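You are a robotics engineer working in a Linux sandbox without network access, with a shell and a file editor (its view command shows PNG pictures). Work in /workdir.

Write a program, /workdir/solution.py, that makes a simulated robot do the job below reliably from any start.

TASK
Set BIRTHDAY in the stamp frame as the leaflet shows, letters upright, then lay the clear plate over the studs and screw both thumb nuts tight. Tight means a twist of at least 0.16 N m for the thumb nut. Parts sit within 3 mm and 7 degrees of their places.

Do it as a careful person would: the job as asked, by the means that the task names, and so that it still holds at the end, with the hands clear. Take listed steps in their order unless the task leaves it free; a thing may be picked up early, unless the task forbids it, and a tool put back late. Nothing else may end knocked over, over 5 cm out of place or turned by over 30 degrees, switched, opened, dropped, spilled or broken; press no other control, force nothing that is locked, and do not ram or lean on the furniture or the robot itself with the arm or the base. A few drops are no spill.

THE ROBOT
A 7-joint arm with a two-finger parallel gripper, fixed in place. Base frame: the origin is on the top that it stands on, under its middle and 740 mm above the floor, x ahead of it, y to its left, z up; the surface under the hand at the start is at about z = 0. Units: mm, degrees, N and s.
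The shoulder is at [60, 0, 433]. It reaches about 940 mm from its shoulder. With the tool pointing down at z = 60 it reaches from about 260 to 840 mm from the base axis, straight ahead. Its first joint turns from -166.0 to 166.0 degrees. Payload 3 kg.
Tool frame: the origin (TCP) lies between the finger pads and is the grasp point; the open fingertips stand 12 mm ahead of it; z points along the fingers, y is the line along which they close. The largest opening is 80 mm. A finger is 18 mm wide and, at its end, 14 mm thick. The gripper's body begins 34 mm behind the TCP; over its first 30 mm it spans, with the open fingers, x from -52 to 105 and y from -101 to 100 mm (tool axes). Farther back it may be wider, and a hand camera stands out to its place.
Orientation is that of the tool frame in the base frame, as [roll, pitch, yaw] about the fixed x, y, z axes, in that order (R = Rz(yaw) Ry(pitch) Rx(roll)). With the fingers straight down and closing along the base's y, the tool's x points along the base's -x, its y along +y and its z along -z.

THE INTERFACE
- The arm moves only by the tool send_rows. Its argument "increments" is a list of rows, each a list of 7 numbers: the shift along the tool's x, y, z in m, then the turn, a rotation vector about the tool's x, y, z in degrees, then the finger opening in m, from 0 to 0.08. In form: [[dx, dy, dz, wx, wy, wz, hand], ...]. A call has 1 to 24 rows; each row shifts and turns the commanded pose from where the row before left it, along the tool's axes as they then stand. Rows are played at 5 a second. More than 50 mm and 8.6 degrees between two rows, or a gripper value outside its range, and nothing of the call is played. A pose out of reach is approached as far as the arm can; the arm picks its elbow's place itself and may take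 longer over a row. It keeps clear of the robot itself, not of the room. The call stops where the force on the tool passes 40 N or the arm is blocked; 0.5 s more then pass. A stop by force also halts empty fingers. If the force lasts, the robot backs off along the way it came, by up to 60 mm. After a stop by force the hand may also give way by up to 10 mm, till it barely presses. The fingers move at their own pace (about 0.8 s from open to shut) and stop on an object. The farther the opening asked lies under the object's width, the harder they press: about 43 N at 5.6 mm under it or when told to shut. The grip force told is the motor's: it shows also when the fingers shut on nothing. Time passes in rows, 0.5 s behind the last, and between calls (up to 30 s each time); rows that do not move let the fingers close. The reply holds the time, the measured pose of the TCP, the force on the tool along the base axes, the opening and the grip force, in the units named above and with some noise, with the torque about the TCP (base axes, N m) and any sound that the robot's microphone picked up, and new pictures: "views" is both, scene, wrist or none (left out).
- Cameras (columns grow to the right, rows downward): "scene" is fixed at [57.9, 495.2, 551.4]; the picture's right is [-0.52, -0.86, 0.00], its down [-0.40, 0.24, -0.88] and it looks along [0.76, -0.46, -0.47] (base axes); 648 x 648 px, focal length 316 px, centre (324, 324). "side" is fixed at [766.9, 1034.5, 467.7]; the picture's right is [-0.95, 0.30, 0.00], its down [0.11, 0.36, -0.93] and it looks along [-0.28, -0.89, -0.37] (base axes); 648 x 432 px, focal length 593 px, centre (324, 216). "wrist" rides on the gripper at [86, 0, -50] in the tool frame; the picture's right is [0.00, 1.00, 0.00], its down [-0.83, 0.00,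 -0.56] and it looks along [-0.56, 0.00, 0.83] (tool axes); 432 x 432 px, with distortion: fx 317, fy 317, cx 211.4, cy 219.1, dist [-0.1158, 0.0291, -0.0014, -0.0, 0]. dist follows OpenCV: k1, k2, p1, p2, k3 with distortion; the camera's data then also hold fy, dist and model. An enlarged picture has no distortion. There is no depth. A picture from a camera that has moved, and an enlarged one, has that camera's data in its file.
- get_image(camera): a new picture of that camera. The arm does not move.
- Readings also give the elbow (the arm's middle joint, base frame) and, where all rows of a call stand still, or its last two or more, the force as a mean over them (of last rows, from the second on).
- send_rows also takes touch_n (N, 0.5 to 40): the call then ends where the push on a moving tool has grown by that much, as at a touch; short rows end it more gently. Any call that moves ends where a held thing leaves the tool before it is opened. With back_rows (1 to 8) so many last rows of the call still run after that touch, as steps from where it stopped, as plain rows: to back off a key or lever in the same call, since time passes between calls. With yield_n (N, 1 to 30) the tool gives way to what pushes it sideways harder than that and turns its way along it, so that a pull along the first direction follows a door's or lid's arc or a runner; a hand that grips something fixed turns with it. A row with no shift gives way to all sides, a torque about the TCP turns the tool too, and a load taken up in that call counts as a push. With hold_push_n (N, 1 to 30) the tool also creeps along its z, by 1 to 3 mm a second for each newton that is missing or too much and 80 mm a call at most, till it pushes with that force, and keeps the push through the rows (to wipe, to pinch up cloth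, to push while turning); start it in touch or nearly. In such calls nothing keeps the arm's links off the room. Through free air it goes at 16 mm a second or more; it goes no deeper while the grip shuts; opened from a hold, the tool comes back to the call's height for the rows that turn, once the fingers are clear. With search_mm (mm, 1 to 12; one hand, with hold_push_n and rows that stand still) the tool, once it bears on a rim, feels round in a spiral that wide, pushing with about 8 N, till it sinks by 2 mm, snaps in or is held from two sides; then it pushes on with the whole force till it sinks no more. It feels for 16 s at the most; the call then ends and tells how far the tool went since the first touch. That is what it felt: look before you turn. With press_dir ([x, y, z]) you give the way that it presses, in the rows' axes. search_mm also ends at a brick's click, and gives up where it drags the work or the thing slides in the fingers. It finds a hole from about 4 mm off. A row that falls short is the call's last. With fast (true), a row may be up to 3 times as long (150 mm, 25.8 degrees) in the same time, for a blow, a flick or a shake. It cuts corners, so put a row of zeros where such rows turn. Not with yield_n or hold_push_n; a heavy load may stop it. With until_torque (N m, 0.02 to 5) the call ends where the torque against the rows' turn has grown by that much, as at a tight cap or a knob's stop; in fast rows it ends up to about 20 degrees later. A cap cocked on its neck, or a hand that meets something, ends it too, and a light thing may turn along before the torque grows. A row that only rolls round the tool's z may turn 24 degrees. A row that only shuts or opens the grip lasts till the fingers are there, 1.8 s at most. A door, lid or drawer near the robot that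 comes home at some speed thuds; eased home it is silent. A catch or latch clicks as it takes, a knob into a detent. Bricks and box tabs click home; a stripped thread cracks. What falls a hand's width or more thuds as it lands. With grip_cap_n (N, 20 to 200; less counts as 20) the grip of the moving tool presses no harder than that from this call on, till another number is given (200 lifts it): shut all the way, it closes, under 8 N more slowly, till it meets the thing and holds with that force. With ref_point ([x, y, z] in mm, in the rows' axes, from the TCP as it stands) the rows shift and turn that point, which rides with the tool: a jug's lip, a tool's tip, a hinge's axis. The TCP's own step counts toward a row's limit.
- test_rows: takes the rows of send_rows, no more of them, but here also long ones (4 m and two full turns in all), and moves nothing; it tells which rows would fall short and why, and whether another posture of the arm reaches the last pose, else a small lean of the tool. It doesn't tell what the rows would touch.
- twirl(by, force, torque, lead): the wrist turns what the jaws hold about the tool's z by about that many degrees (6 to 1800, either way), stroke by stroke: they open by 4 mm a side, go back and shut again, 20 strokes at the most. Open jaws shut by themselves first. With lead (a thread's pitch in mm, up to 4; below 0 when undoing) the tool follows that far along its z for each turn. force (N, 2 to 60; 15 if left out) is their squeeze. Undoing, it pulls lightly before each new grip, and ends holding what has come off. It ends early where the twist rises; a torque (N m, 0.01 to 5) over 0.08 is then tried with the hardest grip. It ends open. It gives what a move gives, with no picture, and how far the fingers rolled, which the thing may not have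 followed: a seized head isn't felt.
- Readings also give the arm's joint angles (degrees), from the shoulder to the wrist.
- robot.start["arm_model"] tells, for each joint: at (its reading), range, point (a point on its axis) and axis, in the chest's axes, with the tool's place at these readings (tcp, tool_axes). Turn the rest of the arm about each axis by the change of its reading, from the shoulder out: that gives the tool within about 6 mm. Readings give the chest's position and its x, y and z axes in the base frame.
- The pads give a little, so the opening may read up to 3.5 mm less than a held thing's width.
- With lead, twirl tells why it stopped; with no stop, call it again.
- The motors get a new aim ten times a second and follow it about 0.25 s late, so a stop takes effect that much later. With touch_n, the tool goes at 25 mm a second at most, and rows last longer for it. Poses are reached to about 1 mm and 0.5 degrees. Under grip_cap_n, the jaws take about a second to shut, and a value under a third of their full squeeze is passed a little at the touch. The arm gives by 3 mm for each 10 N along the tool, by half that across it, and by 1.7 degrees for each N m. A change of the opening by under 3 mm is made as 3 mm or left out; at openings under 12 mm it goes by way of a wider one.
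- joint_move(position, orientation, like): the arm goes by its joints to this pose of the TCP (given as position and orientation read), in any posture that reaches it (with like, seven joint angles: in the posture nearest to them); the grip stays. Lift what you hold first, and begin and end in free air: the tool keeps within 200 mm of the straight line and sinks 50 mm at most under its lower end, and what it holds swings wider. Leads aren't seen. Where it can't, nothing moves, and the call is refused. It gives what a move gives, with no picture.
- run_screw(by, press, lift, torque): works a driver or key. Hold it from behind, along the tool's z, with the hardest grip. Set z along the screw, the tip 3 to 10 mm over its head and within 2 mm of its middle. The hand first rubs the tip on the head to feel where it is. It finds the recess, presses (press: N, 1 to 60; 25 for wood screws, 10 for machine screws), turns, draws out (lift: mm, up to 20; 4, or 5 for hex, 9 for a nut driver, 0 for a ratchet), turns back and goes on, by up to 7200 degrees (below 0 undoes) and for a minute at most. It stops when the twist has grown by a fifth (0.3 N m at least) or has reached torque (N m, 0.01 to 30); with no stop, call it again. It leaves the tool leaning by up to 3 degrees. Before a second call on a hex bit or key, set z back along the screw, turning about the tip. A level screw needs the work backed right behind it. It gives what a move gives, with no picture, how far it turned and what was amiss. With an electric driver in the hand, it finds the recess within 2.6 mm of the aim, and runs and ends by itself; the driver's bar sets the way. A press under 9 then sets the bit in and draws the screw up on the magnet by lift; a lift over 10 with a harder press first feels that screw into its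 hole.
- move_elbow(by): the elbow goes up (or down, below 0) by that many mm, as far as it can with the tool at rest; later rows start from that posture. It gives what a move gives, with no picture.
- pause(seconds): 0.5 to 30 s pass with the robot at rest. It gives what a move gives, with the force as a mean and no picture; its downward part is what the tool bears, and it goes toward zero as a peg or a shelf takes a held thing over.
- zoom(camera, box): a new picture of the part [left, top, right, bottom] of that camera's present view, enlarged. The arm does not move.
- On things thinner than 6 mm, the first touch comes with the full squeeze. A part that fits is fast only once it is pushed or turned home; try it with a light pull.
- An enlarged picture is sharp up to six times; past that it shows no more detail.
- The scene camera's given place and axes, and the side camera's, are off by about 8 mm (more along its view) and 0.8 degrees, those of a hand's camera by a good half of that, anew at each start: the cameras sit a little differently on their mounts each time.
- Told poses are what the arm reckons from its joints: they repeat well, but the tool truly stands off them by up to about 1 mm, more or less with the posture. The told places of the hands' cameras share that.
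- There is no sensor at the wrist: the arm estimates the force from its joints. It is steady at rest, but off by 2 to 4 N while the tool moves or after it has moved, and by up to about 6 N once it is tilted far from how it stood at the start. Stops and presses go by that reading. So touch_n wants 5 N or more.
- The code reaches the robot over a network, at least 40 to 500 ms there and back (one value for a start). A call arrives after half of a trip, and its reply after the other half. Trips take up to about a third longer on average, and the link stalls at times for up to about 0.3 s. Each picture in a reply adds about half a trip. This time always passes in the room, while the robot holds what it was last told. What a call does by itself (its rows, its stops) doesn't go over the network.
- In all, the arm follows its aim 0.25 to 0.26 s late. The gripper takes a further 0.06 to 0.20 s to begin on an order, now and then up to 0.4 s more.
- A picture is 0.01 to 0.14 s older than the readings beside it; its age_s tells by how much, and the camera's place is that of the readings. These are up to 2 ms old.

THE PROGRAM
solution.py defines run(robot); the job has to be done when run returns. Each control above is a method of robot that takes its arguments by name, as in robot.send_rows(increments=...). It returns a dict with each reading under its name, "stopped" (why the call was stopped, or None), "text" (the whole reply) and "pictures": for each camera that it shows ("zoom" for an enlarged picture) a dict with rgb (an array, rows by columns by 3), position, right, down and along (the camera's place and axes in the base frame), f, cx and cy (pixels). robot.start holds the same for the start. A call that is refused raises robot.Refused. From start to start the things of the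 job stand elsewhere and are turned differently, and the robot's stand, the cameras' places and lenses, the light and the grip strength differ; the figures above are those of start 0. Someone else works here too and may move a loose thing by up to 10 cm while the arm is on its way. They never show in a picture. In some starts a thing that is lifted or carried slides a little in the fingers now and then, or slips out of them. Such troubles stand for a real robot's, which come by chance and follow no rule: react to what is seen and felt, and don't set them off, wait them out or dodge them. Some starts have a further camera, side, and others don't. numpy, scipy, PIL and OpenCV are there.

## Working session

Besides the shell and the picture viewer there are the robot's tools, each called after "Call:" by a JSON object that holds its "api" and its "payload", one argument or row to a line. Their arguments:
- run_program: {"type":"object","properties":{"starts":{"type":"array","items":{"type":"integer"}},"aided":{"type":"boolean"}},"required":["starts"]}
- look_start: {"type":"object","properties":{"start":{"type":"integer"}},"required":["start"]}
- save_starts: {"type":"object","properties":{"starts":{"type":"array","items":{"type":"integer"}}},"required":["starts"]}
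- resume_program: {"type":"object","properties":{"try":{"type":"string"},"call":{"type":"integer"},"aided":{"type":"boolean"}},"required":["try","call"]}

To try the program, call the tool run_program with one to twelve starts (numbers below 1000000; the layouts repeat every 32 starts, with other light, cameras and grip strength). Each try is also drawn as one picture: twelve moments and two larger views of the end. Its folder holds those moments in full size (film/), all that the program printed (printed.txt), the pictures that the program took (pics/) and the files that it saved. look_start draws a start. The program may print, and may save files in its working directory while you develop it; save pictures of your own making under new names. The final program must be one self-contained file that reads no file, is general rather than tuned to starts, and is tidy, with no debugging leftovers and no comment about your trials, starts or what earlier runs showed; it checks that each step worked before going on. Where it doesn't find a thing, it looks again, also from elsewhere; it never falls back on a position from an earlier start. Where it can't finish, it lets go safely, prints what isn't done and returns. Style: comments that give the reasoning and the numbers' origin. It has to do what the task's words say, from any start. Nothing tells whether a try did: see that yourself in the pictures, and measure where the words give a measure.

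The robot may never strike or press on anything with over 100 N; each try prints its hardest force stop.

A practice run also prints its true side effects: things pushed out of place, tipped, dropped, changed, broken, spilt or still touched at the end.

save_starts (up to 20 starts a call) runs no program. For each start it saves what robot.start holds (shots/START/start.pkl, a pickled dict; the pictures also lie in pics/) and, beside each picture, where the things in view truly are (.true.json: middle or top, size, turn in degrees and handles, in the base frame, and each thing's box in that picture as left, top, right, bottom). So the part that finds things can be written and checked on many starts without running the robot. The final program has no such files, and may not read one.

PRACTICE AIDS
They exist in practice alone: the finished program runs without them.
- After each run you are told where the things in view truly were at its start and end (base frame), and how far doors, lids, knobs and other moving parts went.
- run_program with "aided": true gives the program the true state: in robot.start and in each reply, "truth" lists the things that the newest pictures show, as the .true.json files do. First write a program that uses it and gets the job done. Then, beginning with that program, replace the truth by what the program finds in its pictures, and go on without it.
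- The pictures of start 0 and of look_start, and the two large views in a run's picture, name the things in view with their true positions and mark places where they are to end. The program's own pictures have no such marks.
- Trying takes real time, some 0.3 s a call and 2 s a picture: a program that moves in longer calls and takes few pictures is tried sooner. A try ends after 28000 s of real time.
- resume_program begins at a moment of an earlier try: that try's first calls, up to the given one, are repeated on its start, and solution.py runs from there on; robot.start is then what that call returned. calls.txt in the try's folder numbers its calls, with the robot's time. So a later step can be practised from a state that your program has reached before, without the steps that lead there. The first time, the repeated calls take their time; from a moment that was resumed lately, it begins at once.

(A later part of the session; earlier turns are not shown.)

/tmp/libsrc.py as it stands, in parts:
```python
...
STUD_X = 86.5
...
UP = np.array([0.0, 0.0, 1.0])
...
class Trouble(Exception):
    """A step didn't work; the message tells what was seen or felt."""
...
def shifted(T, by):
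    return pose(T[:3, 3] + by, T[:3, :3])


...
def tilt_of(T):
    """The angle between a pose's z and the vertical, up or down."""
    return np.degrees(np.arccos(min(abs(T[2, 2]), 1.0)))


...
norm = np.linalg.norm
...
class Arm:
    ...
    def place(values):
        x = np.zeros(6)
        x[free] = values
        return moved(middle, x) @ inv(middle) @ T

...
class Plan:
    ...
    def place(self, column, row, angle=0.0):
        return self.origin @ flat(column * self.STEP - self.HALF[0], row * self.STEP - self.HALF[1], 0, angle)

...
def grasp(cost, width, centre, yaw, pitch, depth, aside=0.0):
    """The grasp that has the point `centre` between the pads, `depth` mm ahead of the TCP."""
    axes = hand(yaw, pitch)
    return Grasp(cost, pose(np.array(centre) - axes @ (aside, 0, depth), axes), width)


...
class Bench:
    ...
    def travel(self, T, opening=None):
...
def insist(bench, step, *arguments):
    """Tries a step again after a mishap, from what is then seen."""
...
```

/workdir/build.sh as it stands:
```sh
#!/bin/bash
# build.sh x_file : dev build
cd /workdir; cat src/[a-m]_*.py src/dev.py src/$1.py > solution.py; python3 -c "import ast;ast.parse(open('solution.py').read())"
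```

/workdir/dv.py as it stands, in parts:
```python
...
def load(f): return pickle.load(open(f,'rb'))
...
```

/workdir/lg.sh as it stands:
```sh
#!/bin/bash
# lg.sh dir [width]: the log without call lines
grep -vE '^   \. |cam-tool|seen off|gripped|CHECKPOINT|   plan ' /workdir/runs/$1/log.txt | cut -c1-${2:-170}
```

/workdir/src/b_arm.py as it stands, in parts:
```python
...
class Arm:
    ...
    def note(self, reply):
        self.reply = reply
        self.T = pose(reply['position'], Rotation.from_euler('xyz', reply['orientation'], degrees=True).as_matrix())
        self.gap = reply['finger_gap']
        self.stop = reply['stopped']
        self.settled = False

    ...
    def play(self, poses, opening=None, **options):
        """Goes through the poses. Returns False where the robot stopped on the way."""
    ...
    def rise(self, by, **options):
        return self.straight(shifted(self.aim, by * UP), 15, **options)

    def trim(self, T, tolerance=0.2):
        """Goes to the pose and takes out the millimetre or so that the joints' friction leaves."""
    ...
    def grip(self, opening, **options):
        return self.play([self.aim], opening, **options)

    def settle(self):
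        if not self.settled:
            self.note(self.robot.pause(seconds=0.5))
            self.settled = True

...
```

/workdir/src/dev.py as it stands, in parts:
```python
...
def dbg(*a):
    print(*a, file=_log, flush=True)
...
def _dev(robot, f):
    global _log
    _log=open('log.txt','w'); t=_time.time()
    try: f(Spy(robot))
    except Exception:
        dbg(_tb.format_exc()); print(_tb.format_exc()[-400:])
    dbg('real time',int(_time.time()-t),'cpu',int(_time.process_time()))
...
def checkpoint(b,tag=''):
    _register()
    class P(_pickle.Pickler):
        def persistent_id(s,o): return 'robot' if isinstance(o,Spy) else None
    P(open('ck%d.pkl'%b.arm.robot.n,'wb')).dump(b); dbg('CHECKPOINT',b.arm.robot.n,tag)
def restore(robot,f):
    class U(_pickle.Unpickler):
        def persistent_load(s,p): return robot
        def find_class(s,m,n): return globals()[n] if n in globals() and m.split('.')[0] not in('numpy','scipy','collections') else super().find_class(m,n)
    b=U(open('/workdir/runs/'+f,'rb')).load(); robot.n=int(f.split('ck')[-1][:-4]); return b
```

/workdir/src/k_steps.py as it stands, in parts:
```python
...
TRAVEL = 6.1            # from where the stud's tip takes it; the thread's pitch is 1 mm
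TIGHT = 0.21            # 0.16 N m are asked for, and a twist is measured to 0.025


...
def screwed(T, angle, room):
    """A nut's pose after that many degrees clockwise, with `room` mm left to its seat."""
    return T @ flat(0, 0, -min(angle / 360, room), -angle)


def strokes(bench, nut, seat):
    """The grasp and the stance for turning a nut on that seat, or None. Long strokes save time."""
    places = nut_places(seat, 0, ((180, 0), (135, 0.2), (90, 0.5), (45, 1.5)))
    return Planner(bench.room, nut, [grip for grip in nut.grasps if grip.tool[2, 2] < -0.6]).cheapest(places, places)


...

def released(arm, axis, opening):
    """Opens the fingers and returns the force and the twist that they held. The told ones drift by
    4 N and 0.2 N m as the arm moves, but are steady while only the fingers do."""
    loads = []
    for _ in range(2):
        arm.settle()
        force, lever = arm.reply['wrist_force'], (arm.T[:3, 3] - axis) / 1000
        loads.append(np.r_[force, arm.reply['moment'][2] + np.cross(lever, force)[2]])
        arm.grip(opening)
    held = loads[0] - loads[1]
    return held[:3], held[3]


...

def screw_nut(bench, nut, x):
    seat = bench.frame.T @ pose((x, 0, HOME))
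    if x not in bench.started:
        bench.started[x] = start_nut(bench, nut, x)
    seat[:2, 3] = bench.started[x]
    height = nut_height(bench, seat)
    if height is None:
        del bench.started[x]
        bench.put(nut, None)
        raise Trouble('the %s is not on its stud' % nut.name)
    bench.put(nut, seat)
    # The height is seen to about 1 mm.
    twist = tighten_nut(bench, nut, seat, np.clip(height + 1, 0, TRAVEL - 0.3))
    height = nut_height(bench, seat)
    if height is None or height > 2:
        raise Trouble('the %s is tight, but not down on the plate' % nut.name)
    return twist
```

```bash
cd /workdir && for r in 026 027; do for d in runs/${r}_*; do echo == $d; cut -c1-220 $d/log.txt | sed -e 's/ p\[[^]]*\]//' -e 's/ q\[[^]]*\]//' -e 's/ F\[[^]]*\]//' | tail -32; done; done; grep -h "stroke left" runs/025_start{8,10,14,15,16}/log.txt | awk '$3<0.6' | cut -c1-170 | head -50
```

```text
== runs/026_start16
   . 27 send_ 1 {'views': 'wrist'} t718.8 o[179.8, -0.3, -133.4] Mz-0.18 g23.1/19.6  
X grip hand -133.4 gap 23.1 19.6 Mz -0.18 nut [(100.0, 54.0)]  []
   . 28 send_ 11 {'views': 'wrist'} t721.6 o[179.9, -0.1, 138.6] Mz-0.2 g23.3/19.4  
X speed 8 hand 138.6 gap 23.3 19.4 Mz -0.2 nut [(100.0, 54.0)]  []
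   . 29 send_ 1 {'views': 'wrist'} t722.7 o[-179.6, -0.1, 138.8] Mz-0.02 g35.2/0.1  
X open hand 138.8 gap 35.2 0.1 Mz -0.02 nut [(100.0, 54.0)]  []
   . 30 send_ 4  t724.2 o[179.9, -0.2, -132.8] Mz-0.25 g35.2/0.1  
   . 31 send_ 1 {'views': 'wrist'} t725.5 o[-180.0, -0.2, -133.6] Mz-0.29 g23.1/19.8  
X grip hand -133.6 gap 23.1 19.8 Mz -0.29 nut [(100.0, 54.0)]  []
   . 32 send_ 4 {'views': 'wrist'} t727.0 o[-179.7, -0.1, 130.3] Mz-0.16 g23.1/19.6  
X speed 24 hand 130.3 gap 23.1 19.6 Mz -0.16 nut [(97.0, 54.0)]  []
   . 33 send_ 1 {'views': 'wrist'} t728.0 o[-179.7, -0.1, 130.5] Mz-0.16 g35.0/0.2  
X open hand 130.5 gap 35.0 0.2 Mz -0.16 nut [(98.0, 54.0)]  []
   . 34 send_ 4  t729.5 o[179.9, -0.5, -141.1] Mz0.14 g35.0/0.0  
   . 35 twirl 0 {'by': 90, 'force': 60, 'torque': 0.3} t746.5 o[-179.9, -0.1, 126.4] Mz-0.14 g35.4/0.1  ['fingers rolled: 90.0', 'strokes: 3']
clock: 746.5
position: [383.6, 93.4, 62.0]
orientation: [-179.9, -0.1, 126.4]
wrist_force: [-0.4, -1.3, 0.0]
mean force: [-0.1, -1.49, 0.05]
moment: [0.14, 0.06, -0.14]
finger_gap: 35.4
finger_force: 0.1
joint angles: [12.7, 32.6, 14.2, 153.4, 55.9, -9.0, 22.8]
elbow: [287.9, 72.1, 656.1]
chest position: [-0.2, 0.1, 433.1]
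chest axes: [[1.0, 0.0, 0.0], [0.0, 1.0, 0.0], [0.0, 0.0, 1.0]]
fingers rolled: 90.0
strokes: 3
   . 36 send_ 1 {'views': 'wrist'} t747.4 o[-179.9, -0.1, 126.4] Mz-0.15 g35.4/0.1  
X twirl hand 126.4 gap 35.4 0.1 Mz -0.15 nut [(97.0, 54.0)]  []
real time 139 cpu 1
== runs/027_start16
   . 114 pause 0 {'seconds': 0.5} t800.3 o[179.8, 0.1, -104.4] Mz-0.11 g30.1/0.0  
   . 115 get_image
X step hand -103.9 -104.4 gap 22.0 twist 0.11 nut [102.0]
   . 116 send_ 1  t801.5 o[179.8, 0.1, -104.4] Mz-0.08 g22.2/20.0  
   . 117 send_ 1  t802.3 o[179.8, 0.1, -106.5] Mz0.17 g22.4/19.9  
   . 118 pause 0 {'seconds': 0.5} t803.4 o[179.8, 0.1, -106.7] Mz0.08 g22.4/19.6  
   . 119 send_ 1  t804.5 o[179.8, 0.1, -106.7] Mz0.0 g30.4/0.1  
   . 120 pause 0 {'seconds': 0.5} t805.6 o[179.8, 0.1, -106.7] Mz0.0 g30.4/0.1  
   . 121 get_image
X step hand -106.7 -106.7 gap 22.4 twist 0.08 nut [102.0]
   . 122 send_ 1  t807.0 o[179.8, 0.1, -106.7] Mz0.02 g22.4/20.0  
   . 123 send_ 1  t807.9 o[179.7, -0.1, -108.9] Mz0.2 g22.7/20.2  
   . 124 pause 0 {'seconds': 0.5} t809.0 o[179.7, -0.1, -109.1] Mz0.11 g22.7/19.6  
   . 125 send_ 1  t810.0 o[179.7, -0.1, -109.6] Mz0.01 g29.7/0.0  
   . 126 pause 0 {'seconds': 0.5} t811.1 o[179.7, -0.1, -109.6] Mz0.0 g29.7/0.1  
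   . 127 get_image
X step hand -109.1 -109.6 gap 22.7 twist 0.11 nut [102.0]
   . 128 send_ 1  t812.4 o[179.8, -0.1, -109.6] Mz0.03 g22.7/19.9  
   . 129 send_ 1  t813.2 o[179.8, -0.1, -111.6] Mz0.31 g22.9/20.0  
   . 130 pause 0 {'seconds': 0.5} t814.3 o[179.8, -0.1, -111.7] Mz0.23 g22.9/20.3  
   . 131 send_ 1  t815.8 o[179.8, -0.1, -111.7] Mz0.08 g29.9/0.1  
   . 132 pause 0 {'seconds': 0.5} t817.0 o[179.8, -0.1, -111.7] Mz0.08 g29.9/0.2  
   . 133 get_image
X step hand -111.7 -111.7 gap 22.9 twist 0.15 nut [102.0]
   . 134 send_ 1  t818.2 o[179.8, -0.1, -111.7] Mz0.07 g22.9/20.4  
   . 135 send_ 1  t819.0 o[179.9, -0.1, -114.1] Mz0.0 g23.1/20.2  
   . 136 pause 0 {'seconds': 0.5} t820.1 o[179.9, -0.1, -114.3] Mz-0.08 g23.1/20.2  
   . 137 send_ 1  t821.2 o[179.9, -0.1, -114.3] Mz-0.23 g29.9/0.0  
   . 138 pause 0 {'seconds': 0.5} t822.3 o[179.9, -0.1, -114.3] Mz-0.24 g29.9/0.1  
   . 139 get_image
X step hand -114.3 -114.3 gap 23.1 twist 0.16 nut [101.0]
real time 216 cpu 0
   stroke left 0.30 twist -0.02 [21.9, 21.9] open [ 0.2 -0.6 -0.1] drift [ 0.44 -0.18  0.  ]
   stroke left -0.03 twist 0.16 [21.7, 21.7, 21.7, 21.7, 21.7, 21.7, 21.7, 21.7, 21.7, 21.7, 21.7, 21.7, 21.7, 21.7, 21.7, 21.8, 22.7] open [0.4 0.  0.1] drift [ 0.46 -0.
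   stroke left -0.12 twist 0.15 [23.2, 22.8, 21.9, 21.8, 22.6] open [ 1.2  0.1 -0.1] drift [ 0.46 -0.23  0.  ]
   stroke left -0.20 twist 0.11 [23.2, 22.8, 21.9, 21.7, 22.6] open [-0.2 -0.3  0. ] drift [ 0.46 -0.23  0.  ]
   stroke left -0.28 twist 0.17 [23.2, 22.9, 22.1, 21.7, 22.6] open [-0.7 -0.6  0.8] drift [ 0.46 -0.23  0.  ]
   stroke left -0.37 twist 0.17 [23.2, 22.9, 22.1, 21.7, 22.6] open [1.  0.5 0.1] drift [ 0.46 -0.23  0.  ]
   stroke left -0.45 twist 0.17 [23.2, 22.9, 22.1, 21.7, 22.6] open [ 0.5 -1.1  0.1] drift [ 0.46 -0.23  0.  ]
   stroke left -0.53 twist 0.20 [23.2, 23.0, 22.2, 21.7, 22.4] open [ 0.5 -0.4  0.1] drift [ 0.46 -0.23  0.  ]
   stroke left -0.62 twist 0.21 [23.2, 23.0, 22.3, 21.7, 22.3] open [ 1.2  0.1 -0.1] drift [ 0.46 -0.23  0.  ]
   stroke left 0.30 twist -0.01 [21.9, 21.9] open [0.3 0.1 0.2] drift [ 0.54 -0.34  0.  ]
   stroke left -0.08 twist 0.16 [21.7, 21.7, 21.7, 21.7, 21.7, 21.7, 21.7, 21.7, 21.7, 21.7, 21.7, 21.7, 21.7, 21.7, 21.7, 21.7, 21.7, 21.8, 22.7] open [ 1.1 -0.2  0.9] d
   stroke left -0.10 twist 0.13 [22.7, 23.1] open [ 2.2  1.8 -0.1] drift [ 0.56 -0.33  0.  ]
   stroke left -0.12 twist 0.06 [22.7, 23.1] open [ 2.6  2.2 -0.2] drift [ 0.56 -0.33  0.  ]
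   stroke left -0.14 twist 0.20 [22.6, 23.1] open [2.8 3.2 0.1] drift [ 0.56 -0.33  0.  ]
   stroke left -0.16 twist 0.11 [22.6, 23.1] open [1.8 1.8 0.4] drift [ 0.56 -0.33  0.  ]
   stroke left -0.18 twist 0.19 [22.6, 23.1] open [ 3.1  1.8 -0.3] drift [ 0.56 -0.33  0.  ]
   stroke left -0.20 twist 0.13 [22.6, 23.1] open [3.  3.3 0.2] drift [ 0.56 -0.33  0.  ]
   stroke left -0.22 twist 0.05 [22.6, 23.1] open [-0.7  2.7  0.2] drift [ 0.56 -0.33  0.  ]
   stroke left -0.24 twist 0.13 [22.6, 23.1] open [2.4 2.5 0. ] drift [ 0.56 -0.33  0.  ]
   stroke left -0.26 twist 0.13 [22.6, 23.1] open [3.1 3.4 0.2] drift [ 0.56 -0.33  0.  ]
   stroke left -0.28 twist 0.17 [22.6, 23.0] open [ 0.3 -0.1  0.2] drift [ 0.56 -0.33  0.  ]
   stroke left -0.30 twist 0.14 [22.6, 23.1] open [2.1 2.1 0. ] drift [ 0.56 -0.33  0.  ]
   stroke left -0.33 twist 0.11 [22.6, 23.0] open [ 0.8 -1.3  1. ] drift [ 0.56 -0.33  0.  ]
   stroke left -0.35 twist 0.12 [22.4, 23.0] open [ 1.6 -1.4  0.3] drift [ 0.56 -0.33  0.  ]
   stroke left -0.37 twist 0.13 [22.4, 23.0] open [ 1.3 -0.1  0. ] drift [ 0.56 -0.33  0.  ]
   stroke left -0.39 twist 0.13 [22.4, 23.0] open [ 2.1  2.8 -0.1] drift [ 0.56 -0.33  0.  ]
   stroke left -0.41 twist 0.20 [22.4, 23.0] open [-0.4  2.4  1.4] drift [ 0.56 -0.33  0.  ]
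   stroke left -0.43 twist 0.14 [22.4, 23.0] open [0.7 3.3 1.7] drift [ 0.56 -0.33  0.  ]
   stroke left -0.45 twist 0.11 [22.3, 23.0] open [-0.9  1.   0.8] drift [ 0.56 -0.33  0.  ]
   stroke left -0.47 twist 0.19 [22.3, 23.0] open [1.9 4.1 0.1] drift [ 0.56 -0.33  0.  ]
   stroke left -0.49 twist 0.22 [22.3, 23.0] open [ 0.2  1.4 -0.1] drift [ 0.56 -0.33  0.  ]
   stroke left 0.55 twist -0.02 [21.8, 21.8] open [-0.5  0.4  0. ] drift [ 0.1  -0.34  0.  ]
   stroke left 0.30 twist -0.04 [21.8, 21.8] open [-0.2  0.6  0.1] drift [ 0.07 -0.31  0.  ]
   stroke left 0.05 twist -0.02 [21.8, 21.8] open [-0.7 -0.3  0.4] drift [ 0.05 -0.27  0.  ]
   stroke left -0.12 twist -0.01 [21.6, 21.6, 21.6, 21.6, 21.6, 21.6, 21.6, 21.6, 22.6] open [-1.3 -5.   0.5] drift [-0.   -0.29  0.  ]
   stroke left -0.16 twist 0.28 [22.1, 21.6, 22.4] open [ 0.6 -2.1  0.6] drift [-0.   -0.29  0.  ]
   stroke left 0.30 twist -0.04 [21.8, 21.8] open [0.1 0.2 0.5] drift [-0.19 -0.65  0.  ]
   stroke left -0.08 twist 0.16 [21.6, 21.6, 21.6, 21.6, 21.6, 21.6, 21.6, 21.6, 21.6, 21.6, 21.6, 21.6, 21.6, 21.6, 21.6, 21.6, 21.6, 21.8, 22.1] open [3.5 1.5 0.6] drif
   stroke left -0.10 twist 0.13 [22.1, 22.9] open [-1.7 -1.6  1. ] drift [-0.19 -0.63  0.  ]
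   stroke left -0.12 twist 0.20 [22.1, 22.9] open [ 0.2 -3.  -0.2] drift [-0.19 -0.63  0.  ]
   stroke left -0.14 twist 0.13 [21.8, 22.6] open [ 0.4 -2.3  2.2] drift [-0.19 -0.63  0.  ]
   stroke left -0.16 twist 0.18 [21.8, 22.6] open [-1.7 -0.9  0.2] drift [-0.19 -0.63  0.  ]
   stroke left -0.18 twist 0.33 [21.8, 22.6] open [ 0.2 -2.   1.3] drift [-0.19 -0.63  0.  ]
   stroke left 0.30 twist -0.01 [21.8, 21.8] open [0.1 0.  0.2] drift [-0.34 -0.58  0.  ]
   stroke left -0.01 twist 0.12 [21.8, 21.8, 21.8, 21.8, 21.8, 21.8, 21.8, 21.8, 21.8, 21.8, 21.8, 21.8, 21.8, 21.8, 21.8, 22.1] open [-1.6 -3.2 -0.7] drift [-0.33 -0.58 
   stroke left -0.10 twist 0.08 [23.0, 22.7, 21.8, 21.8, 22.7] open [-0.3 -0.6 -0.3] drift [-0.33 -0.58  0.  ]
   stroke left -0.18 twist 0.13 [23.0, 22.7, 22.1, 21.8, 22.7] open [-0.3 -0.6  0. ] drift [-0.33 -0.58  0.  ]
   stroke left -0.26 twist 0.11 [23.4, 23.0, 22.1, 21.8, 22.7] open [ 0.9  0.7 -0.7] drift [-0.33 -0.58  0.  ]
   stroke left -0.35 twist 0.16 [23.0, 23.0, 22.1, 21.8, 22.7] open [-2.6 -2.7  0.6] drift [-0.33 -0.58  0.  ]
   stroke left -0.43 twist 0.12 [23.0, 23.0, 22.1, 21.8, 22.4] open [ 0.3 -0.2  0. ] drift [-0.33 -0.58  0.  ]
```

```bash
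cd /workdir && for s in 0 1 4 8 10 14 15 16; do echo -n "start $s: "; grep -o "g2[123]\.[0-9]/[0-9.]*" runs/025_start$s/log.txt | cut -d/ -f2 | sort -n | tail -1 | tr '\n' ' '; grep -h "TWIST" runs/025_start$s/log.txt | tr '\n' ' '; echo; done; cat runs/026_start16/log.txt | grep "^X" | cut -c1-120; grep "^X" runs/027_start16/log.txt | cut -c1-100
```

```text
start 0: 38.0 TWIST 0.2193726072658111     dbg('TWIST',insist(b,screw_nut,nut,x)); checkpoint(b,'nut') 
start 1: 22.6 TWIST 0.21091802122630032     dbg('TWIST',insist(b,screw_nut,nut,x)); checkpoint(b,'nut') 
start 4: 22.7     dbg('TWIST',insist(b,screw_nut,nut,x)); checkpoint(b,'nut') 
start 8: 30.6 TWIST 0.21018447616440522 TWIST 0.21962552216032255 
start 10: 29.6 TWIST 0.2848512777976503 TWIST 0.3292786817878989 
start 14: 28.7 TWIST 0.21931069904246903 TWIST 0.2606521031396487 
start 15: 25.7 TWIST 0.24048223435600444 TWIST 0.21045002936341495 
start 16: 20.7 TWIST 0.2291951760288519 TWIST 0.22072492055960896 
X grip hand -59.4 gap 21.8 20.1 Mz -0.22 nut [(-127.0, 54.0)]  []
X run hand -155.4 gap 21.8 19.9 Mz -0.08 nut [(137.0, 54.0)]  []
X step hand -158.4 gap 21.8 19.8 Mz 0.11 nut [(134.0, 54.0)]  []
X step hand -161.5 gap 21.8 19.9 Mz -0.32 nut [(131.0, 54.0)]  []
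X step hand -164.4 gap 21.8 20.0 Mz -0.07 nut [(128.0, 54.0)]  []
X step hand -167.4 gap 21.8 20.1 Mz -0.19 nut [(125.0, 54.0)]  []
X step hand -170.4 gap 21.8 19.8 Mz -0.08 nut [(122.0, 54.0)]  []
X step hand -173.3 gap 21.8 20.2 Mz 0.03 nut [(120.0, 54.0)]  []
X step hand -176.1 gap 21.8 20.2 Mz 0.04 nut [(117.0, 54.0)]  []
X step hand -178.9 gap 21.8 20.7 Mz -0.1 nut [(114.0, 54.0)]  []
X step hand 178.0 gap 21.8 19.9 Mz -0.06 nut [(111.0, 54.0)]  []
X step hand 175.1 gap 21.8 19.5 Mz -0.01 nut [(108.0, 54.0)]  []
X step hand 172.1 gap 21.8 19.9 Mz 0.19 nut [(106.0, 54.0)]  []
X step hand 169.2 gap 21.8 20.3 Mz 0.12 nut [(103.0, 54.0)]  []
X step hand 165.9 gap 22.0 20.1 Mz 0.07 nut [(101.0, 54.0)]  []
X step hand 162.9 gap 22.2 19.7 Mz 0.19 nut [(101.0, 54.0)]  []
X step hand 160.1 gap 22.7 20.2 Mz 0.25 nut [(101.0, 54.0)]  []
X step hand 156.9 gap 22.9 19.6 Mz -0.07 nut [(100.0, 54.0)]  []
X step hand 153.9 gap 23.1 20.0 Mz 0.01 nut [(100.0, 54.0)]  []
X step hand 151.1 gap 23.3 20.1 Mz 0.19 nut [(100.0, 54.0)]  []
X step hand 147.9 gap 23.3 20.0 Mz 0.05 nut [(100.0, 54.0)]  []
X step hand 145.0 gap 23.3 20.3 Mz 0.0 nut [(100.0, 54.0)]  []
X step hand 141.8 gap 23.3 20.2 Mz 0.0 nut [(100.0, 54.0)]  []
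X step hand 138.7 gap 23.3 20.3 Mz -0.16 nut [(100.0, 54.0)]  []
X open hand 138.7 gap 35.2 0.1 Mz -0.18 nut [(100.0, 54.0)]  []
X grip hand -133.4 gap 23.1 19.6 Mz -0.18 nut [(100.0, 54.0)]  []
X speed 8 hand 138.6 gap 23.3 19.4 Mz -0.2 nut [(100.0, 54.0)]  []
X open hand 138.8 gap 35.2 0.1 Mz -0.02 nut [(100.0, 54.0)]  []
X grip hand -133.6 gap 23.1 19.8 Mz -0.29 nut [(100.0, 54.0)]  []
X speed 24 hand 130.3 gap 23.1 19.6 Mz -0.16 nut [(97.0, 54.0)]  []
X open hand 130.5 gap 35.0 0.2 Mz -0.16 nut [(98.0, 54.0)]  []
X twirl hand 126.4 gap 35.4 0.1 Mz -0.15 nut [(97.0, 54.0)]  []
X run hand -149.5 -149.5 gap 21.8 twist -0.04 nut [143.0]
X step hand -62.0 -62.0 gap 22.0 twist -0.02 nut [141.0]
X step hand -64.5 -64.5 gap 22.0 twist 0.03 nut [138.0]
X step hand -66.6 -66.9 gap 22.0 twist 0.03 nut [136.0]
X step hand -69.4 -69.4 gap 22.0 twist 0.02 nut [133.0]
X step hand -71.8 -71.8 gap 22.0 twist 0.00 nut [131.0]
X step hand -74.4 -74.4 gap 22.0 twist 0.02 nut [128.0]
X step hand -76.9 -76.9 gap 22.0 twist -0.03 nut [126.0]
X step hand -79.3 -79.3 gap 22.0 twist 0.04 nut [123.0]
X step hand -81.8 -81.8 gap 22.0 twist 0.04 nut [121.0]
X step hand -84.4 -84.4 gap 22.0 twist 0.06 nut [118.0]
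X step hand -86.8 -86.8 gap 22.0 twist 0.05 nut [116.0]
X step hand -89.1 -89.6 gap 22.0 twist 0.02 nut [114.0]
X step hand -91.9 -91.9 gap 22.0 twist 0.11 nut [111.0]
X step hand -94.1 -94.2 gap 22.0 twist 0.10 nut [109.0]
X step hand -96.7 -96.7 gap 21.8 twist 0.16 nut [107.0]
X step hand -99.1 -99.6 gap 21.8 twist 0.10 nut [105.0]
X step hand -101.4 -101.9 gap 22.0 twist 0.26 nut [103.0]
X step hand -103.9 -104.4 gap 22.0 twist 0.11 nut [102.0]
X step hand -106.7 -106.7 gap 22.4 twist 0.08 nut [102.0]
X step hand -109.1 -109.6 gap 22.7 twist 0.11 nut [102.0]
X step hand -111.7 -111.7 gap 22.9 twist 0.15 nut [102.0]
X step hand -114.3 -114.3 gap 23.1 twist 0.16 nut [101.0]
```

```bash
cd /workdir && cp -r src src_bak_2300 && python3 - <<'E'
p='src/k_steps.py'; s=open(p).read()
a=s.index('def released(arm'); b=s.index('def screw_nut(')
new='''def released(arm, opening):
    """Opens the fingers and returns the force that they held. The told force drifts by 4 N as the
    arm moves, but is steady while only the fingers do."""
    arm.settle()
    held = np.array(arm.reply['wrist_force'])
    arm.grip(opening)
    arm.settle()
    return held - arm.reply['wrist_force']


def tighten_nut(bench, nut, seat, left):
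    """Screws the nut down the `left` mm to its seat, stroke by stroke. Returns the last twist.

    The arm's told twist drifts by more than is asked for, so the pads serve as a clutch: when the
    nut stalls they ride up its knurls, and the opening grows by up to 1.6 mm."""
    arm = bench.arm
    way = strokes(bench, nut, seat)
    if way is None:
        raise Trouble('the hand has no room to turn the ' + nut.name)
    stance, span, drift = way.start, way.start.place.span, np.zeros(3)
    dbg('STROKES span', span, 'lean %d' % tilt_of(stance.tool), 'tool in part', way.grasp.tool[:3, 3], 'opening', stance.opening, 'cost %.1f' % stance.cost, 'cpu %d' % _time.process_time())

    def tool(angle):
        room = max(left, 0)
        return shifted(screwed(shifted(stance.place.T, room * UP), angle, room) @ way.grasp.tool, drift * angle / span)

    def take():
        if not arm.trim(tool(0), 0.5):
            raise Trouble('the hand met something at the ' + nut.name)
        arm.grip(0, grip_cap_n=NUT_SQUEEZE)

    def turn(angles, **options):
        if not 20 < arm.gap < 25 or not arm.play([tool(a) for a in angles], **options):
            raise Trouble('the %s does not turn as it should; the opening is %.1f mm' % (nut.name, arm.gap))

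    def turn_till_slip():
        least = arm.gap
        for angle in range(15, span + 1, 15):
            turn([angle])
            least = min(least, arm.gap)
            if arm.gap > least + 0.5:
                return angle
        return None

    def go_back(angle):
        force = released(arm, stance.opening)
        arm.play([tool(a) for a in range(angle, -1, -15)])
        dbg('   stroke left %.2f' % left, angle, 'open', force, 'drift', drift)
        return force

    bench.travel(shifted(stance.tool, (left + 22) * UP), stance.opening)
    slip = None
    while slip is None:
        # Two turns are to spare, in case the thread took late.
        if left < -2:
            raise Trouble('the %s does not get tight' % nut.name)
        take()
        if left > span / 360:
            turn(range(15, span + 1, 15))
        else:
            slip = turn_till_slip()
        twist = CLUTCH * arm.reply['finger_force']
        force = go_back(slip or span)
        # The arm strays from its told way by up to 1 mm, and 7 N from the side would tip the frame
        # in its holder. So the next stroke gives way by half of the arm's 0.15 mm a newton.
        drift = np.clip(drift + 0.075 * force * (1, 1, 0), -1.5, 1.5)
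        left -= span / 360
    if twist < 1.5 * TIGHT:
        # A weak grip leaves little to spare. In a quick stroke the fingers have no time to give way.
        take()
        turn(np.arange(22.5, 91, 22.5), fast=True)
        dbg('   snap', released(arm, stance.opening))
        twist += QUICK_GAIN
    arm.rise(50)
    return twist


'''
s=s[:a]+new+s[b:]
s=s.replace('''TIGHT = 0.21            # 0.16 N m are asked for, and a twist is measured to 0.025
''','''TIGHT = 0.16            # N m, as the task asks
# Measured twists in N m at which the pads slip on a nut: for each newton of squeeze, and how much
# more it is at 110 degrees a second. 30 N thus give 0.27 N m; the thread bears 0.36.
CLUTCH, QUICK_GAIN, NUT_SQUEEZE = 0.009, 0.03, 30
''')
s=s.replace("((180, 0), (135, 0.2), (90, 0.5), (45, 1.5))","((180, 0), (135, 0.2), (90, 0.5))")
s=s.replace("        dbg('   snap', released(arm, stance.opening))\n","        dbg('   snap', released(arm, stance.opening))\n        arm.grip(stance.opening)\n")
open(p,'w').write(s)
E
cat > src/x_t.py <<'E'

import glob as _g
def job(robot):
    s=robot.start
    f=[l.split() for l in open('/workdir/resume.txt')]
    f=min(f,key=lambda r: abs(float(r[1])-s['clock']))[0]
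    b=restore(robot,f); arm=b.arm; arm.note(s); arm.aim=arm.T
    def nuts(t):
        arm.play([arm.aim],views='wrist'); dbg('X',t,[(x['name'],x.get('turn'),x.get('middle')) for x in robot.last if 'nut' in x['name']])
    for nut,x in zip(b.nuts,(STUD_X,-STUD_X)):
        if x in b.started: continue
        dbg('TWIST',insist(b,screw_nut,nut,x)); checkpoint(b,'nut')
    arm.rise(80)
    print('done',robot.n,arm.reply['clock'])
def run(robot): _dev(robot,job)
E
for s in 1 4 15 16 10; do grep -B1 CHECKPOINT runs/025_start$s/log.txt | grep -o " t[0-9.]* \|CHECKPOINT.*" | tr '\n' ' '; echo; done; cat runs/025_start1/calls.txt | sed -n '276p;651p'
```

```text
CHECKPOINT 77 survey CHECKPOINT 253 pegs CHECKPOINT 276 plate CHECKPOINT 651 nut 
CHECKPOINT 72 survey CHECKPOINT 267 pegs CHECKPOINT 288 plate 
CHECKPOINT 76 survey CHECKPOINT 261 pegs CHECKPOINT 284 plate CHECKPOINT 880 nut CHECKPOINT 1605 nut 
CHECKPOINT 75 survey CHECKPOINT 277 pegs CHECKPOINT 300 plate CHECKPOINT 477 nut CHECKPOINT 903 nut 
CHECKPOINT 77 survey CHECKPOINT 267 pegs CHECKPOINT 290 plate CHECKPOINT 578 nut CHECKPOINT 799 nut 
276 474.4 s zoom
651 1087.1 s zoom
```

```bash
cd /workdir && cat > mkres.sh <<'E'
#!/bin/bash
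# list all checkpoints with their clock into resume.txt
cd /workdir/runs; for f in */ck*.pkl; do d=${f%/*}; n=${f##*ck}; n=${n%.pkl}; [ -f $d/calls.txt ] && t=$(awk -v n=$n '$1==n{print $2}' $d/calls.txt) && [ -n "$t" ] && echo $f $t; done > ../resume.txt
E
chmod +x mkres.sh; ./mkres.sh; grep "025_start1/\|025_start15\|025_start16\|025_start4" resume.txt; sed -n 276,279p runs/025_start1/calls.txt; grep -A3 "CHECKPOINT 276" runs/025_start1/log.txt | cut -c1-100; grep -B4 "CHECKPOINT 276" runs/025_start1/log.txt | cut -c1-100; python3 -c "
import json;d=json.load(open('/workdir/shots/1/pics/'+sorted(__import__('os').listdir('/workdir/shots/1/pics'))[0])) if 0 else 0"; ls shots/1 shots/1/pics; ./build.sh x_t
```

```text
025_start1/ck253.pkl 436.7
025_start1/ck276.pkl 474.4
025_start1/ck651.pkl 1087.1
025_start1/ck77.pkl 128.6
025_start15/ck1605.pkl 1982.2
025_start15/ck261.pkl 359.1
025_start15/ck284.pkl 396.1
025_start15/ck76.pkl 103.0
025_start15/ck880.pkl 1127.1
025_start16/ck277.pkl 398.3
025_start16/ck300.pkl 429.5
025_start16/ck477.pkl 726.4
025_start16/ck75.pkl 98.9
025_start16/ck903.pkl 1290.6
025_start4/ck267.pkl 392.3
025_start4/ck288.pkl 422.3
025_start4/ck72.pkl 102.3
276 474.4 s zoom
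277 480.3 s send_rows
278 481.7 s pause
279 482.1 s zoom
CHECKPOINT 276 plate
MOVE first nut final cost 2.1 width 23 tool in part [3.08 0.   3.46] lean 19 19 start 0.5 end 1.1 pl
   . 277 send_ 18  t480.3 p[601.1, 51.4, 71.7] o[179.7, -19.9, -60.0] F[-0.2, -0.4, 1.3] Mz-0.1 g35.
   . 278 pause 0 {'seconds': 0.5} t481.7 p[601.1, 51.3, 71.8] o[179.7, -19.9, -60.0] F[-0.3, -0.5, 1
   . 274 send_ 5  t472.6 p[350.1, 60.0, 119.6] o[180.0, -14.6, -135.0] F[0.5, -0.4, -1.4] Mz-0.24 g4
   . 275 pause 0 {'seconds': 0.5} t473.9 p[350.3, 60.0, 119.4] o[180.0, -14.6, -135.0] F[0.5, -0.4, 
   . 276 zoom
   laid [ 1.09  0.02  0.    1.09  0.2  -0.24] met 0.89
CHECKPOINT 276 plate
shots/1:
pics
start.pkl

shots/1/pics:
000_scene.json
000_scene.png
000_scene.true.json
000_side.json
000_side.png
000_side.true.json
000_wrist.json
000_wrist.png
000_wrist.true.json
```

```bash
cd /workdir && cat >> src/dev.py <<'E'
def auto_restore(robot):
    r=robot._r.pause(seconds=0.5)
    c=[(l.split()[0],) for l in open('/workdir/resume.txt') if abs(float(l.split()[1])-r['clock'])<5]
    f=min(c,key=lambda f: norm(restore(robot,f[0]).arm.T[:3,3]-r['position']))[0]
    b=restore(robot,f); robot.n+=1; b.arm.note(r); dbg('RESTORED',f); return b
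E
cat > src/x_t.py <<'E'

def job(robot):
    b=auto_restore(robot); arm=b.arm
    for nut,x in zip(b.nuts,(STUD_X,-STUD_X)):
        if x in b.started: continue
        dbg('TWIST',insist(b,screw_nut,nut,x)); checkpoint(b,'nut')
    arm.rise(80)
    print('done',robot.n,arm.reply['clock'])
def run(robot): _dev(robot,job)
E
./build.sh x_t
```

```text
(no output)
```

Call:
{"api": "resume_program", "payload": {
  "try": "025_start1",
  "call": 276
}}

```text
start 1: the program ran to its end; ended at 1214 s after 364 calls; force stops 0; side effects: none; picture: runs/031_start1/film.png
truly, at the start (base frame, mm): teal letter peg middle [675.0, 315.0, 17.0], turned 36.0 degrees; red letter peg middle [398.0, 333.0, 17.0], turned -150.0 degrees; pink letter peg middle [696.0, 289.0, 17.0], turned -148.0 degrees; green letter peg middle [456.0, 515.0, 17.0], turned -23.0 degrees; purple letter peg middle [593.0, 455.0, 17.0], turned -68.0 degrees; yellow letter peg middle [397.0, 245.0, 17.0], turned 101.0 degrees; orange letter peg middle [612.0, 246.0, 17.0], turned -64.0 degrees; blue letter peg middle [444.0, 435.0, 17.0], turned 157.0 degrees; clear clamp plate middle [592.0, 126.0, 21.0], turned -135.0 degrees; thumb nut middle [298.0, -64.0, 7.0], turned 59.0 degrees; thumb nut middle [602.0, 49.0, 7.0], turned -76.0 degrees; birthday stamp leaflet middle [717.0, -22.0, 133.0], turned -136.0 degrees; clamp board middle [553.0, 87.0, 9.0], turned -135.0 degrees; stamp frame middle [373.0, 83.0, 34.0], turned -135.0 degrees; grey letter peg middle [580.0, 271.0, 23.0], turned -134.0 degrees; letter rack middle [556.0, 294.0, 9.0], turned -134.0 degrees
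truly, at the end (base frame, mm): teal letter peg middle [367.0, 77.0, 25.0], turned -135.0 degrees; red letter peg middle [415.0, 125.0, 25.0], turned -135.0 degrees; pink letter peg middle [330.0, 41.0, 25.0], turned -135.0 degrees; green letter peg middle [379.0, 89.0, 25.0], turned -135.0 degrees; purple letter peg middle [342.0, 53.0, 25.0], turned -135.0 degrees; yellow letter peg middle [391.0, 101.0, 25.0], turned -136.0 degrees; orange letter peg middle [403.0, 113.0, 25.0], turned -136.0 degrees; blue letter peg middle [355.0, 65.0, 25.0], turned -135.0 degrees; clear clamp plate middle [373.0, 84.0, 44.0], turned -135.0 degrees; thumb nut middle [434.0, 143.0, 54.0], turned -80.0 degrees; thumb nut middle [312.0, 22.0, 54.0], turned 169.0 degrees; stamp frame middle [373.0, 83.0, 34.0], turned -135.0 degrees; clamp board middle [553.0, 87.0, 9.0], turned -135.0 degrees; grey letter peg middle [580.0, 271.0, 23.0], turned -134.0 degrees; letter rack middle [556.0, 294.0, 9.0], turned -134.0 degrees; brown letter peg middle [560.0, 345.0, 23.0], turned -134.0 degrees
done 640 1213.5
```

```bash
cd /workdir && ./lg.sh 031_start1 170; grep -n "fast" runs/031_start1/log.txt | cut -c1-250
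```

```text
RESTORED 025_start1/ck276.pkl
MOVE first nut final cost 1.8 width 23 tool in part [3.8  0.   3.16] lean 25 25 start 0.6 end 0.6 place 0.0 cpu 2
   held first nut across -0.39 y -0.30 ray -0.55 pivot 0.0 met 0.99 
   frame at 86.5 [-1.35 -0.02  0.  ] 0.07 met 0.82
   tip felt 0.1917203414114823 stopped in row 4: the force on the tool changed by as much as was asked; the commanded pose now lies on the row's line, as far along as the
   feel (0, 0) before [-0.19  0.29  0.6 ] after [-0.19  0.09] depth 2.5 [1.2, -0.1, 0.5]
   height [-0.11 -0.1   8.41] free [ 0.34 -0.57  6.79]
STROKES span 135 lean 29 tool in part [4.5  0.   2.79] opening 35 cost 1.0 cpu 6
   stroke left 5.80 135 open [-2.7 -3.2  0.4] drift [0. 0. 0.]
   stroke left 5.42 135 open [ 0.4 -2.   0.6] drift [-0.2  -0.24  0.  ]
   stroke left 5.05 135 open [ 0.7 -0.1  0. ] drift [-0.17 -0.39  0.  ]
   stroke left 4.67 135 open [0.1 0.8 0.5] drift [-0.12 -0.4   0.  ]
   stroke left 4.30 135 open [-0.1 -0.7 -0.1] drift [-0.11 -0.34  0.  ]
   stroke left 3.92 135 open [ 0.7 -0.2  0. ] drift [-0.12 -0.39  0.  ]
   stroke left 3.55 135 open [-3.1 -3.6  0. ] drift [-0.07 -0.41  0.  ]
   stroke left 3.17 135 open [-0.1 -0.3  0.5] drift [-0.3  -0.68  0.  ]
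   stroke left 2.80 135 open [ 0.3 -0.2  0. ] drift [-0.31 -0.7   0.  ]
   stroke left 2.42 135 open [ 0.7 -0.4 -0.5] drift [-0.28 -0.71  0.  ]
   stroke left 2.05 135 open [0.3 0.4 0. ] drift [-0.23 -0.74  0.  ]
   stroke left 1.67 135 open [ 0.1  0.3 -0.1] drift [-0.21 -0.71  0.  ]
   stroke left 1.30 135 open [-0.5  0.   0.1] drift [-0.2  -0.69  0.  ]
   stroke left 0.92 135 open [ 0.2 -0.4  0.3] drift [-0.24 -0.69  0.  ]
   stroke left 0.55 135 open [0.4 0.  0.1] drift [-0.22 -0.72  0.  ]
   stroke left 0.17 75 open [ 2.3 -0.4  0.1] drift [-0.19 -0.72  0.  ]
   snap [ 2.9 -0.9  1.3]
   height [ 0.01 -0.54 -4.11] free [-0.79 -0.55  1.5 ]
TWIST 0.22979999999999998
MOVE second nut final cost 1.0 width 23 tool in part [-1.04  0.    0.91] lean 10 10 start 0.8 end 0.3 place 0.0 cpu 9
   held second nut across -0.56 y 0.02 ray -1.75 pivot 0.2 met 0.99 
   frame at -86.5 [-0.27 -0.28  0.  ] 1.67 met 0.66
   tip felt -0.00827966090020027 stopped in row 5: the force on the tool changed by as much as was asked; the commanded pose now lies on the row's line, as far along as t
   feel (0, 0) before [-0.2  -0.36  0.4 ] after [-0.2  -0.16] depth 2.6 [0.6, -0.8, 2.0]
   height [-0.09 -0.05  6.65] free [-0.41  0.52  7.22]
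STROKES span 180 lean 0 tool in part [0. 0. 1.] opening 35 cost 0.0 cpu 15
   stroke left 5.80 180 open [-1.4 -0.2 -0.6] drift [0. 0. 0.]
   stroke left 5.30 180 open [0.5 0.6 0.2] drift [-0.1  -0.01  0.  ]
   stroke left 4.80 180 open [0.4 0.1 2.2] drift [-0.07  0.03  0.  ]
   stroke left 4.30 180 open [-0.3  0.5  0. ] drift [-0.04  0.04  0.  ]
   stroke left 3.80 180 open [1.3 0.  0.9] drift [-0.06  0.08  0.  ]
   stroke left 3.30 180 open [-0.2 -4.6 -0.1] drift [0.04 0.08 0.  ]
   stroke left 2.80 180 open [0.1 0.4 0.2] drift [ 0.02 -0.27  0.  ]
   stroke left 2.30 180 open [ 0.  -0.7  0. ] drift [ 0.03 -0.24  0.  ]
   stroke left 1.80 180 open [ 0.3  0.  -0.2] drift [ 0.03 -0.29  0.  ]
   stroke left 1.30 180 open [ 0.2  0.  -0.1] drift [ 0.05 -0.29  0.  ]
   stroke left 0.80 180 open [-1.6  0.9 -0.2] drift [ 0.07 -0.29  0.  ]
   stroke left 0.30 150 open [-0.3 -0.1  0.4] drift [-0.05 -0.22  0.  ]
   snap [ 1.1 -0.4 -0.2]
   height [ 0.22 -0.39  0.6 ] free [-0.24 -0.65  1.2 ]
TWIST 0.23429999999999998
real time 1037 cpu 15
210:   . 461 send_ 4 {'fast': True} t847.6 p[319.4, 21.6, 64.6] o[-179.7, -29.6, 164.7] F[4.0, -0.3, 1.3] Mz-0.02 g23.0/22.0 q[-5, 27, 6, 155, 10, 26, 5]  
406:   . 632 send_ 4 {'fast': True} t1202.3 p[435.2, 144.3, 62.3] o[179.8, 0.4, -150.1] F[2.4, -2.1, -0.6] Mz0.15 g22.0/21.7 q[30, 33, -1, 145, 44, 1, -44]  
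```

Call:
{"api": "resume_program", "payload": {
  "try": "025_start15",
  "call": 284
}}

```text
start 15: the program ran to its end; ended at 1070 s after 414 calls; force stops 0; side effects: none; picture: runs/032_start15/film.png
truly, at the start (base frame, mm): teal letter peg middle [381.0, 399.0, 17.0], turned 118.0 degrees; red letter peg middle [164.0, 469.0, 17.0], turned 137.0 degrees; pink letter peg middle [282.0, 269.0, 17.0], turned -178.0 degrees; green letter peg middle [480.0, 377.0, 17.0], turned -143.0 degrees; purple letter peg middle [10.0, 445.0, 17.0], turned 158.0 degrees; yellow letter peg middle [477.0, 545.0, 17.0], turned -174.0 degrees; orange letter peg middle [397.0, 485.0, 17.0], turned -13.0 degrees; blue letter peg middle [328.0, 304.0, 17.0], turned 121.0 degrees; clear clamp plate middle [134.0, 570.0, 21.0], turned 39.0 degrees; thumb nut middle [395.0, 328.0, 7.0], turned 72.0 degrees; thumb nut middle [373.0, 750.0, 7.0], turned -44.0 degrees; grey letter peg middle [194.0, 439.0, 23.0], turned 45.0 degrees; brown letter peg middle [212.0, 364.0, 23.0], turned 45.0 degrees; letter rack middle [217.0, 415.0, 9.0], turned 45.0 degrees; clamp board middle [177.0, 605.0, 9.0], turned 39.0 degrees
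truly, at the end (base frame, mm): teal letter peg middle [411.0, 630.0, 25.0], turned 45.0 degrees; red letter peg middle [363.0, 582.0, 25.0], turned 45.0 degrees; pink letter peg middle [447.0, 666.0, 25.0], turned 45.0 degrees; green letter peg middle [399.0, 618.0, 25.0], turned 45.0 degrees; purple letter peg middle [435.0, 654.0, 25.0], turned 45.0 degrees; yellow letter peg middle [387.0, 606.0, 25.0], turned 45.0 degrees; orange letter peg middle [375.0, 594.0, 25.0], turned 45.0 degrees; blue letter peg middle [423.0, 642.0, 25.0], turned 45.0 degrees; clear clamp plate middle [405.0, 625.0, 44.0], turned -135.0 degrees; thumb nut middle [466.0, 685.0, 54.0], turned 139.0 degrees; thumb nut middle [344.0, 564.0, 54.0], turned 142.0 degrees; stamp frame middle [405.0, 624.0, 34.0], turned 45.0 degrees; clamp board middle [177.0, 605.0, 9.0], turned 39.0 degrees; grey letter peg middle [194.0, 439.0, 23.0], turned 45.0 degrees; letter rack middle [217.0, 415.0, 9.0], turned 45.0 degrees; brown letter peg middle [212.0, 364.0, 23.0], turned 45.0 degrees
done 698 1069.9
```

```bash
cd /workdir && ./lg.sh 032_start15 150 | grep -v "stroke left [2345]"; grep -n "fast" runs/032_start15/log.txt | cut -c1-250
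```

```text
RESTORED 025_start15/ck284.pkl
MOVE first nut final cost 1.1 width 23 tool in part [-1.04  0.    0.91] lean 10 10 start 0.5 end 0.7 place 0.0 cpu 1
   held first nut across -0.36 y 0.01 ray -0.73 pivot 0.2 met 0.96 
   frame at 86.5 [0.32 1.46 0.  ] 0.40 met 1.00
   tip felt 0.40126791077369717 None
   feel (0, 0) before [ 0.32 -0.1  -0.2 ] after [ 0.22 -0.6 ] depth 1.6 [-1.0, 1.0, 0.3]
   feel (0.8, 0) before [ 0.73 -0.42  1.1 ] after [0.53 0.08] depth 1.7 [-2.6, 0.9, 2.5]
   height [ 0.1  -0.42  6.72] free [ 0.08 -0.43  6.75]
STROKES span 90 lean 14 tool in part [-2.33  0.    3.69] opening 35 cost 0.9 cpu 3
   stroke left 1.80 90 open [-0.3  0.5  0.1] drift [ 0.15 -0.17  0.  ]
   stroke left 1.55 90 open [-0.3  0.3  0. ] drift [ 0.13 -0.13  0.  ]
   stroke left 1.30 90 open [0.1 0.4 0. ] drift [ 0.11 -0.11  0.  ]
   stroke left 1.05 90 open [ 0.1 -1.   4. ] drift [ 0.11 -0.08  0.  ]
   stroke left 0.80 90 open [-0.3  0.2  0.1] drift [ 0.12 -0.15  0.  ]
   stroke left 0.55 90 open [ 0.3 -0.1  0.1] drift [ 0.1  -0.14  0.  ]
   stroke left 0.30 90 open [ 0.2 -0.1  0. ] drift [ 0.12 -0.14  0.  ]
   stroke left 0.05 45 open [ 0.5 -1.1  0.1] drift [ 0.14 -0.15  0.  ]
   snap [0.6 0.3 0. ]
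   height [ 0.18 -0.76  0.71] free [-0.12 -0.83  0.97]
TWIST 0.255
MOVE second nut final cost 2.2 width 23 tool in part [3.8  0.   3.16] lean 25 25 start 1.1 end 0.6 place 0.0 cpu 5
   fallen second nut [('second nut', 0.31, 1), ('peg R', -0.01, 77)]
   held second nut across -0.20 y 0.06 ray 0.11 pivot -0.1 met 0.99 
   frame at -86.5 [1.17 0.16 0.  ] -0.41 met 0.86
   tip felt 0.7218564296460102 stopped in row 5: the force on the tool changed by as much as was asked; the commanded pose now lies on the row's line,
   feel (0, 0) before [0.41 0.35 0.6 ] after [ 0.01 -0.15] depth 2.4 [0.5, 0.1, 1.6]
   height [-0.05 -0.14  5.33] free [-0.6   0.04  6.92]
STROKES span 180 lean 0 tool in part [0. 0. 1.] opening 35 cost 0.0 cpu 8
   stroke left 1.80 180 open [ 0.4  0.1 -0.3] drift [-0.58 -0.8   0.  ]
   stroke left 1.30 180 open [-1.9 -3.8  0.2] drift [-0.55 -0.8   0.  ]
   stroke left 0.80 180 open [-0.3  0.1 -0.1] drift [-0.7  -1.08  0.  ]
   stroke left 0.30 150 open [ 0.2 -1.3  0.2] drift [-0.72 -1.07  0.  ]
   snap [ 0.9 -0.3 -0.1]
   height [-0.36  0.11  0.54] free [-0.37  0.1   0.55]
TWIST 0.2532
real time 1227 cpu 9
269:   . 519 send_ 4 {'fast': True} t758.5 p[463.1, 684.9, 64.0] o[179.9, 15.0, -164.8] F[-2.9, 2.3, 0.0] Mz-0.14 g22.7/24.7 q[81, 81, -36, 55, 35, 43, 37]  
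466:   . 690 send_ 4 {'fast': True} t1061.2 p[343.4, 564.8, 61.7] o[179.9, 0.4, -105.4] F[-0.6, -0.3, 2.0] Mz-0.16 g21.9/24.8 q[90, 55, -27, 100, 42, 34, -37]  
```

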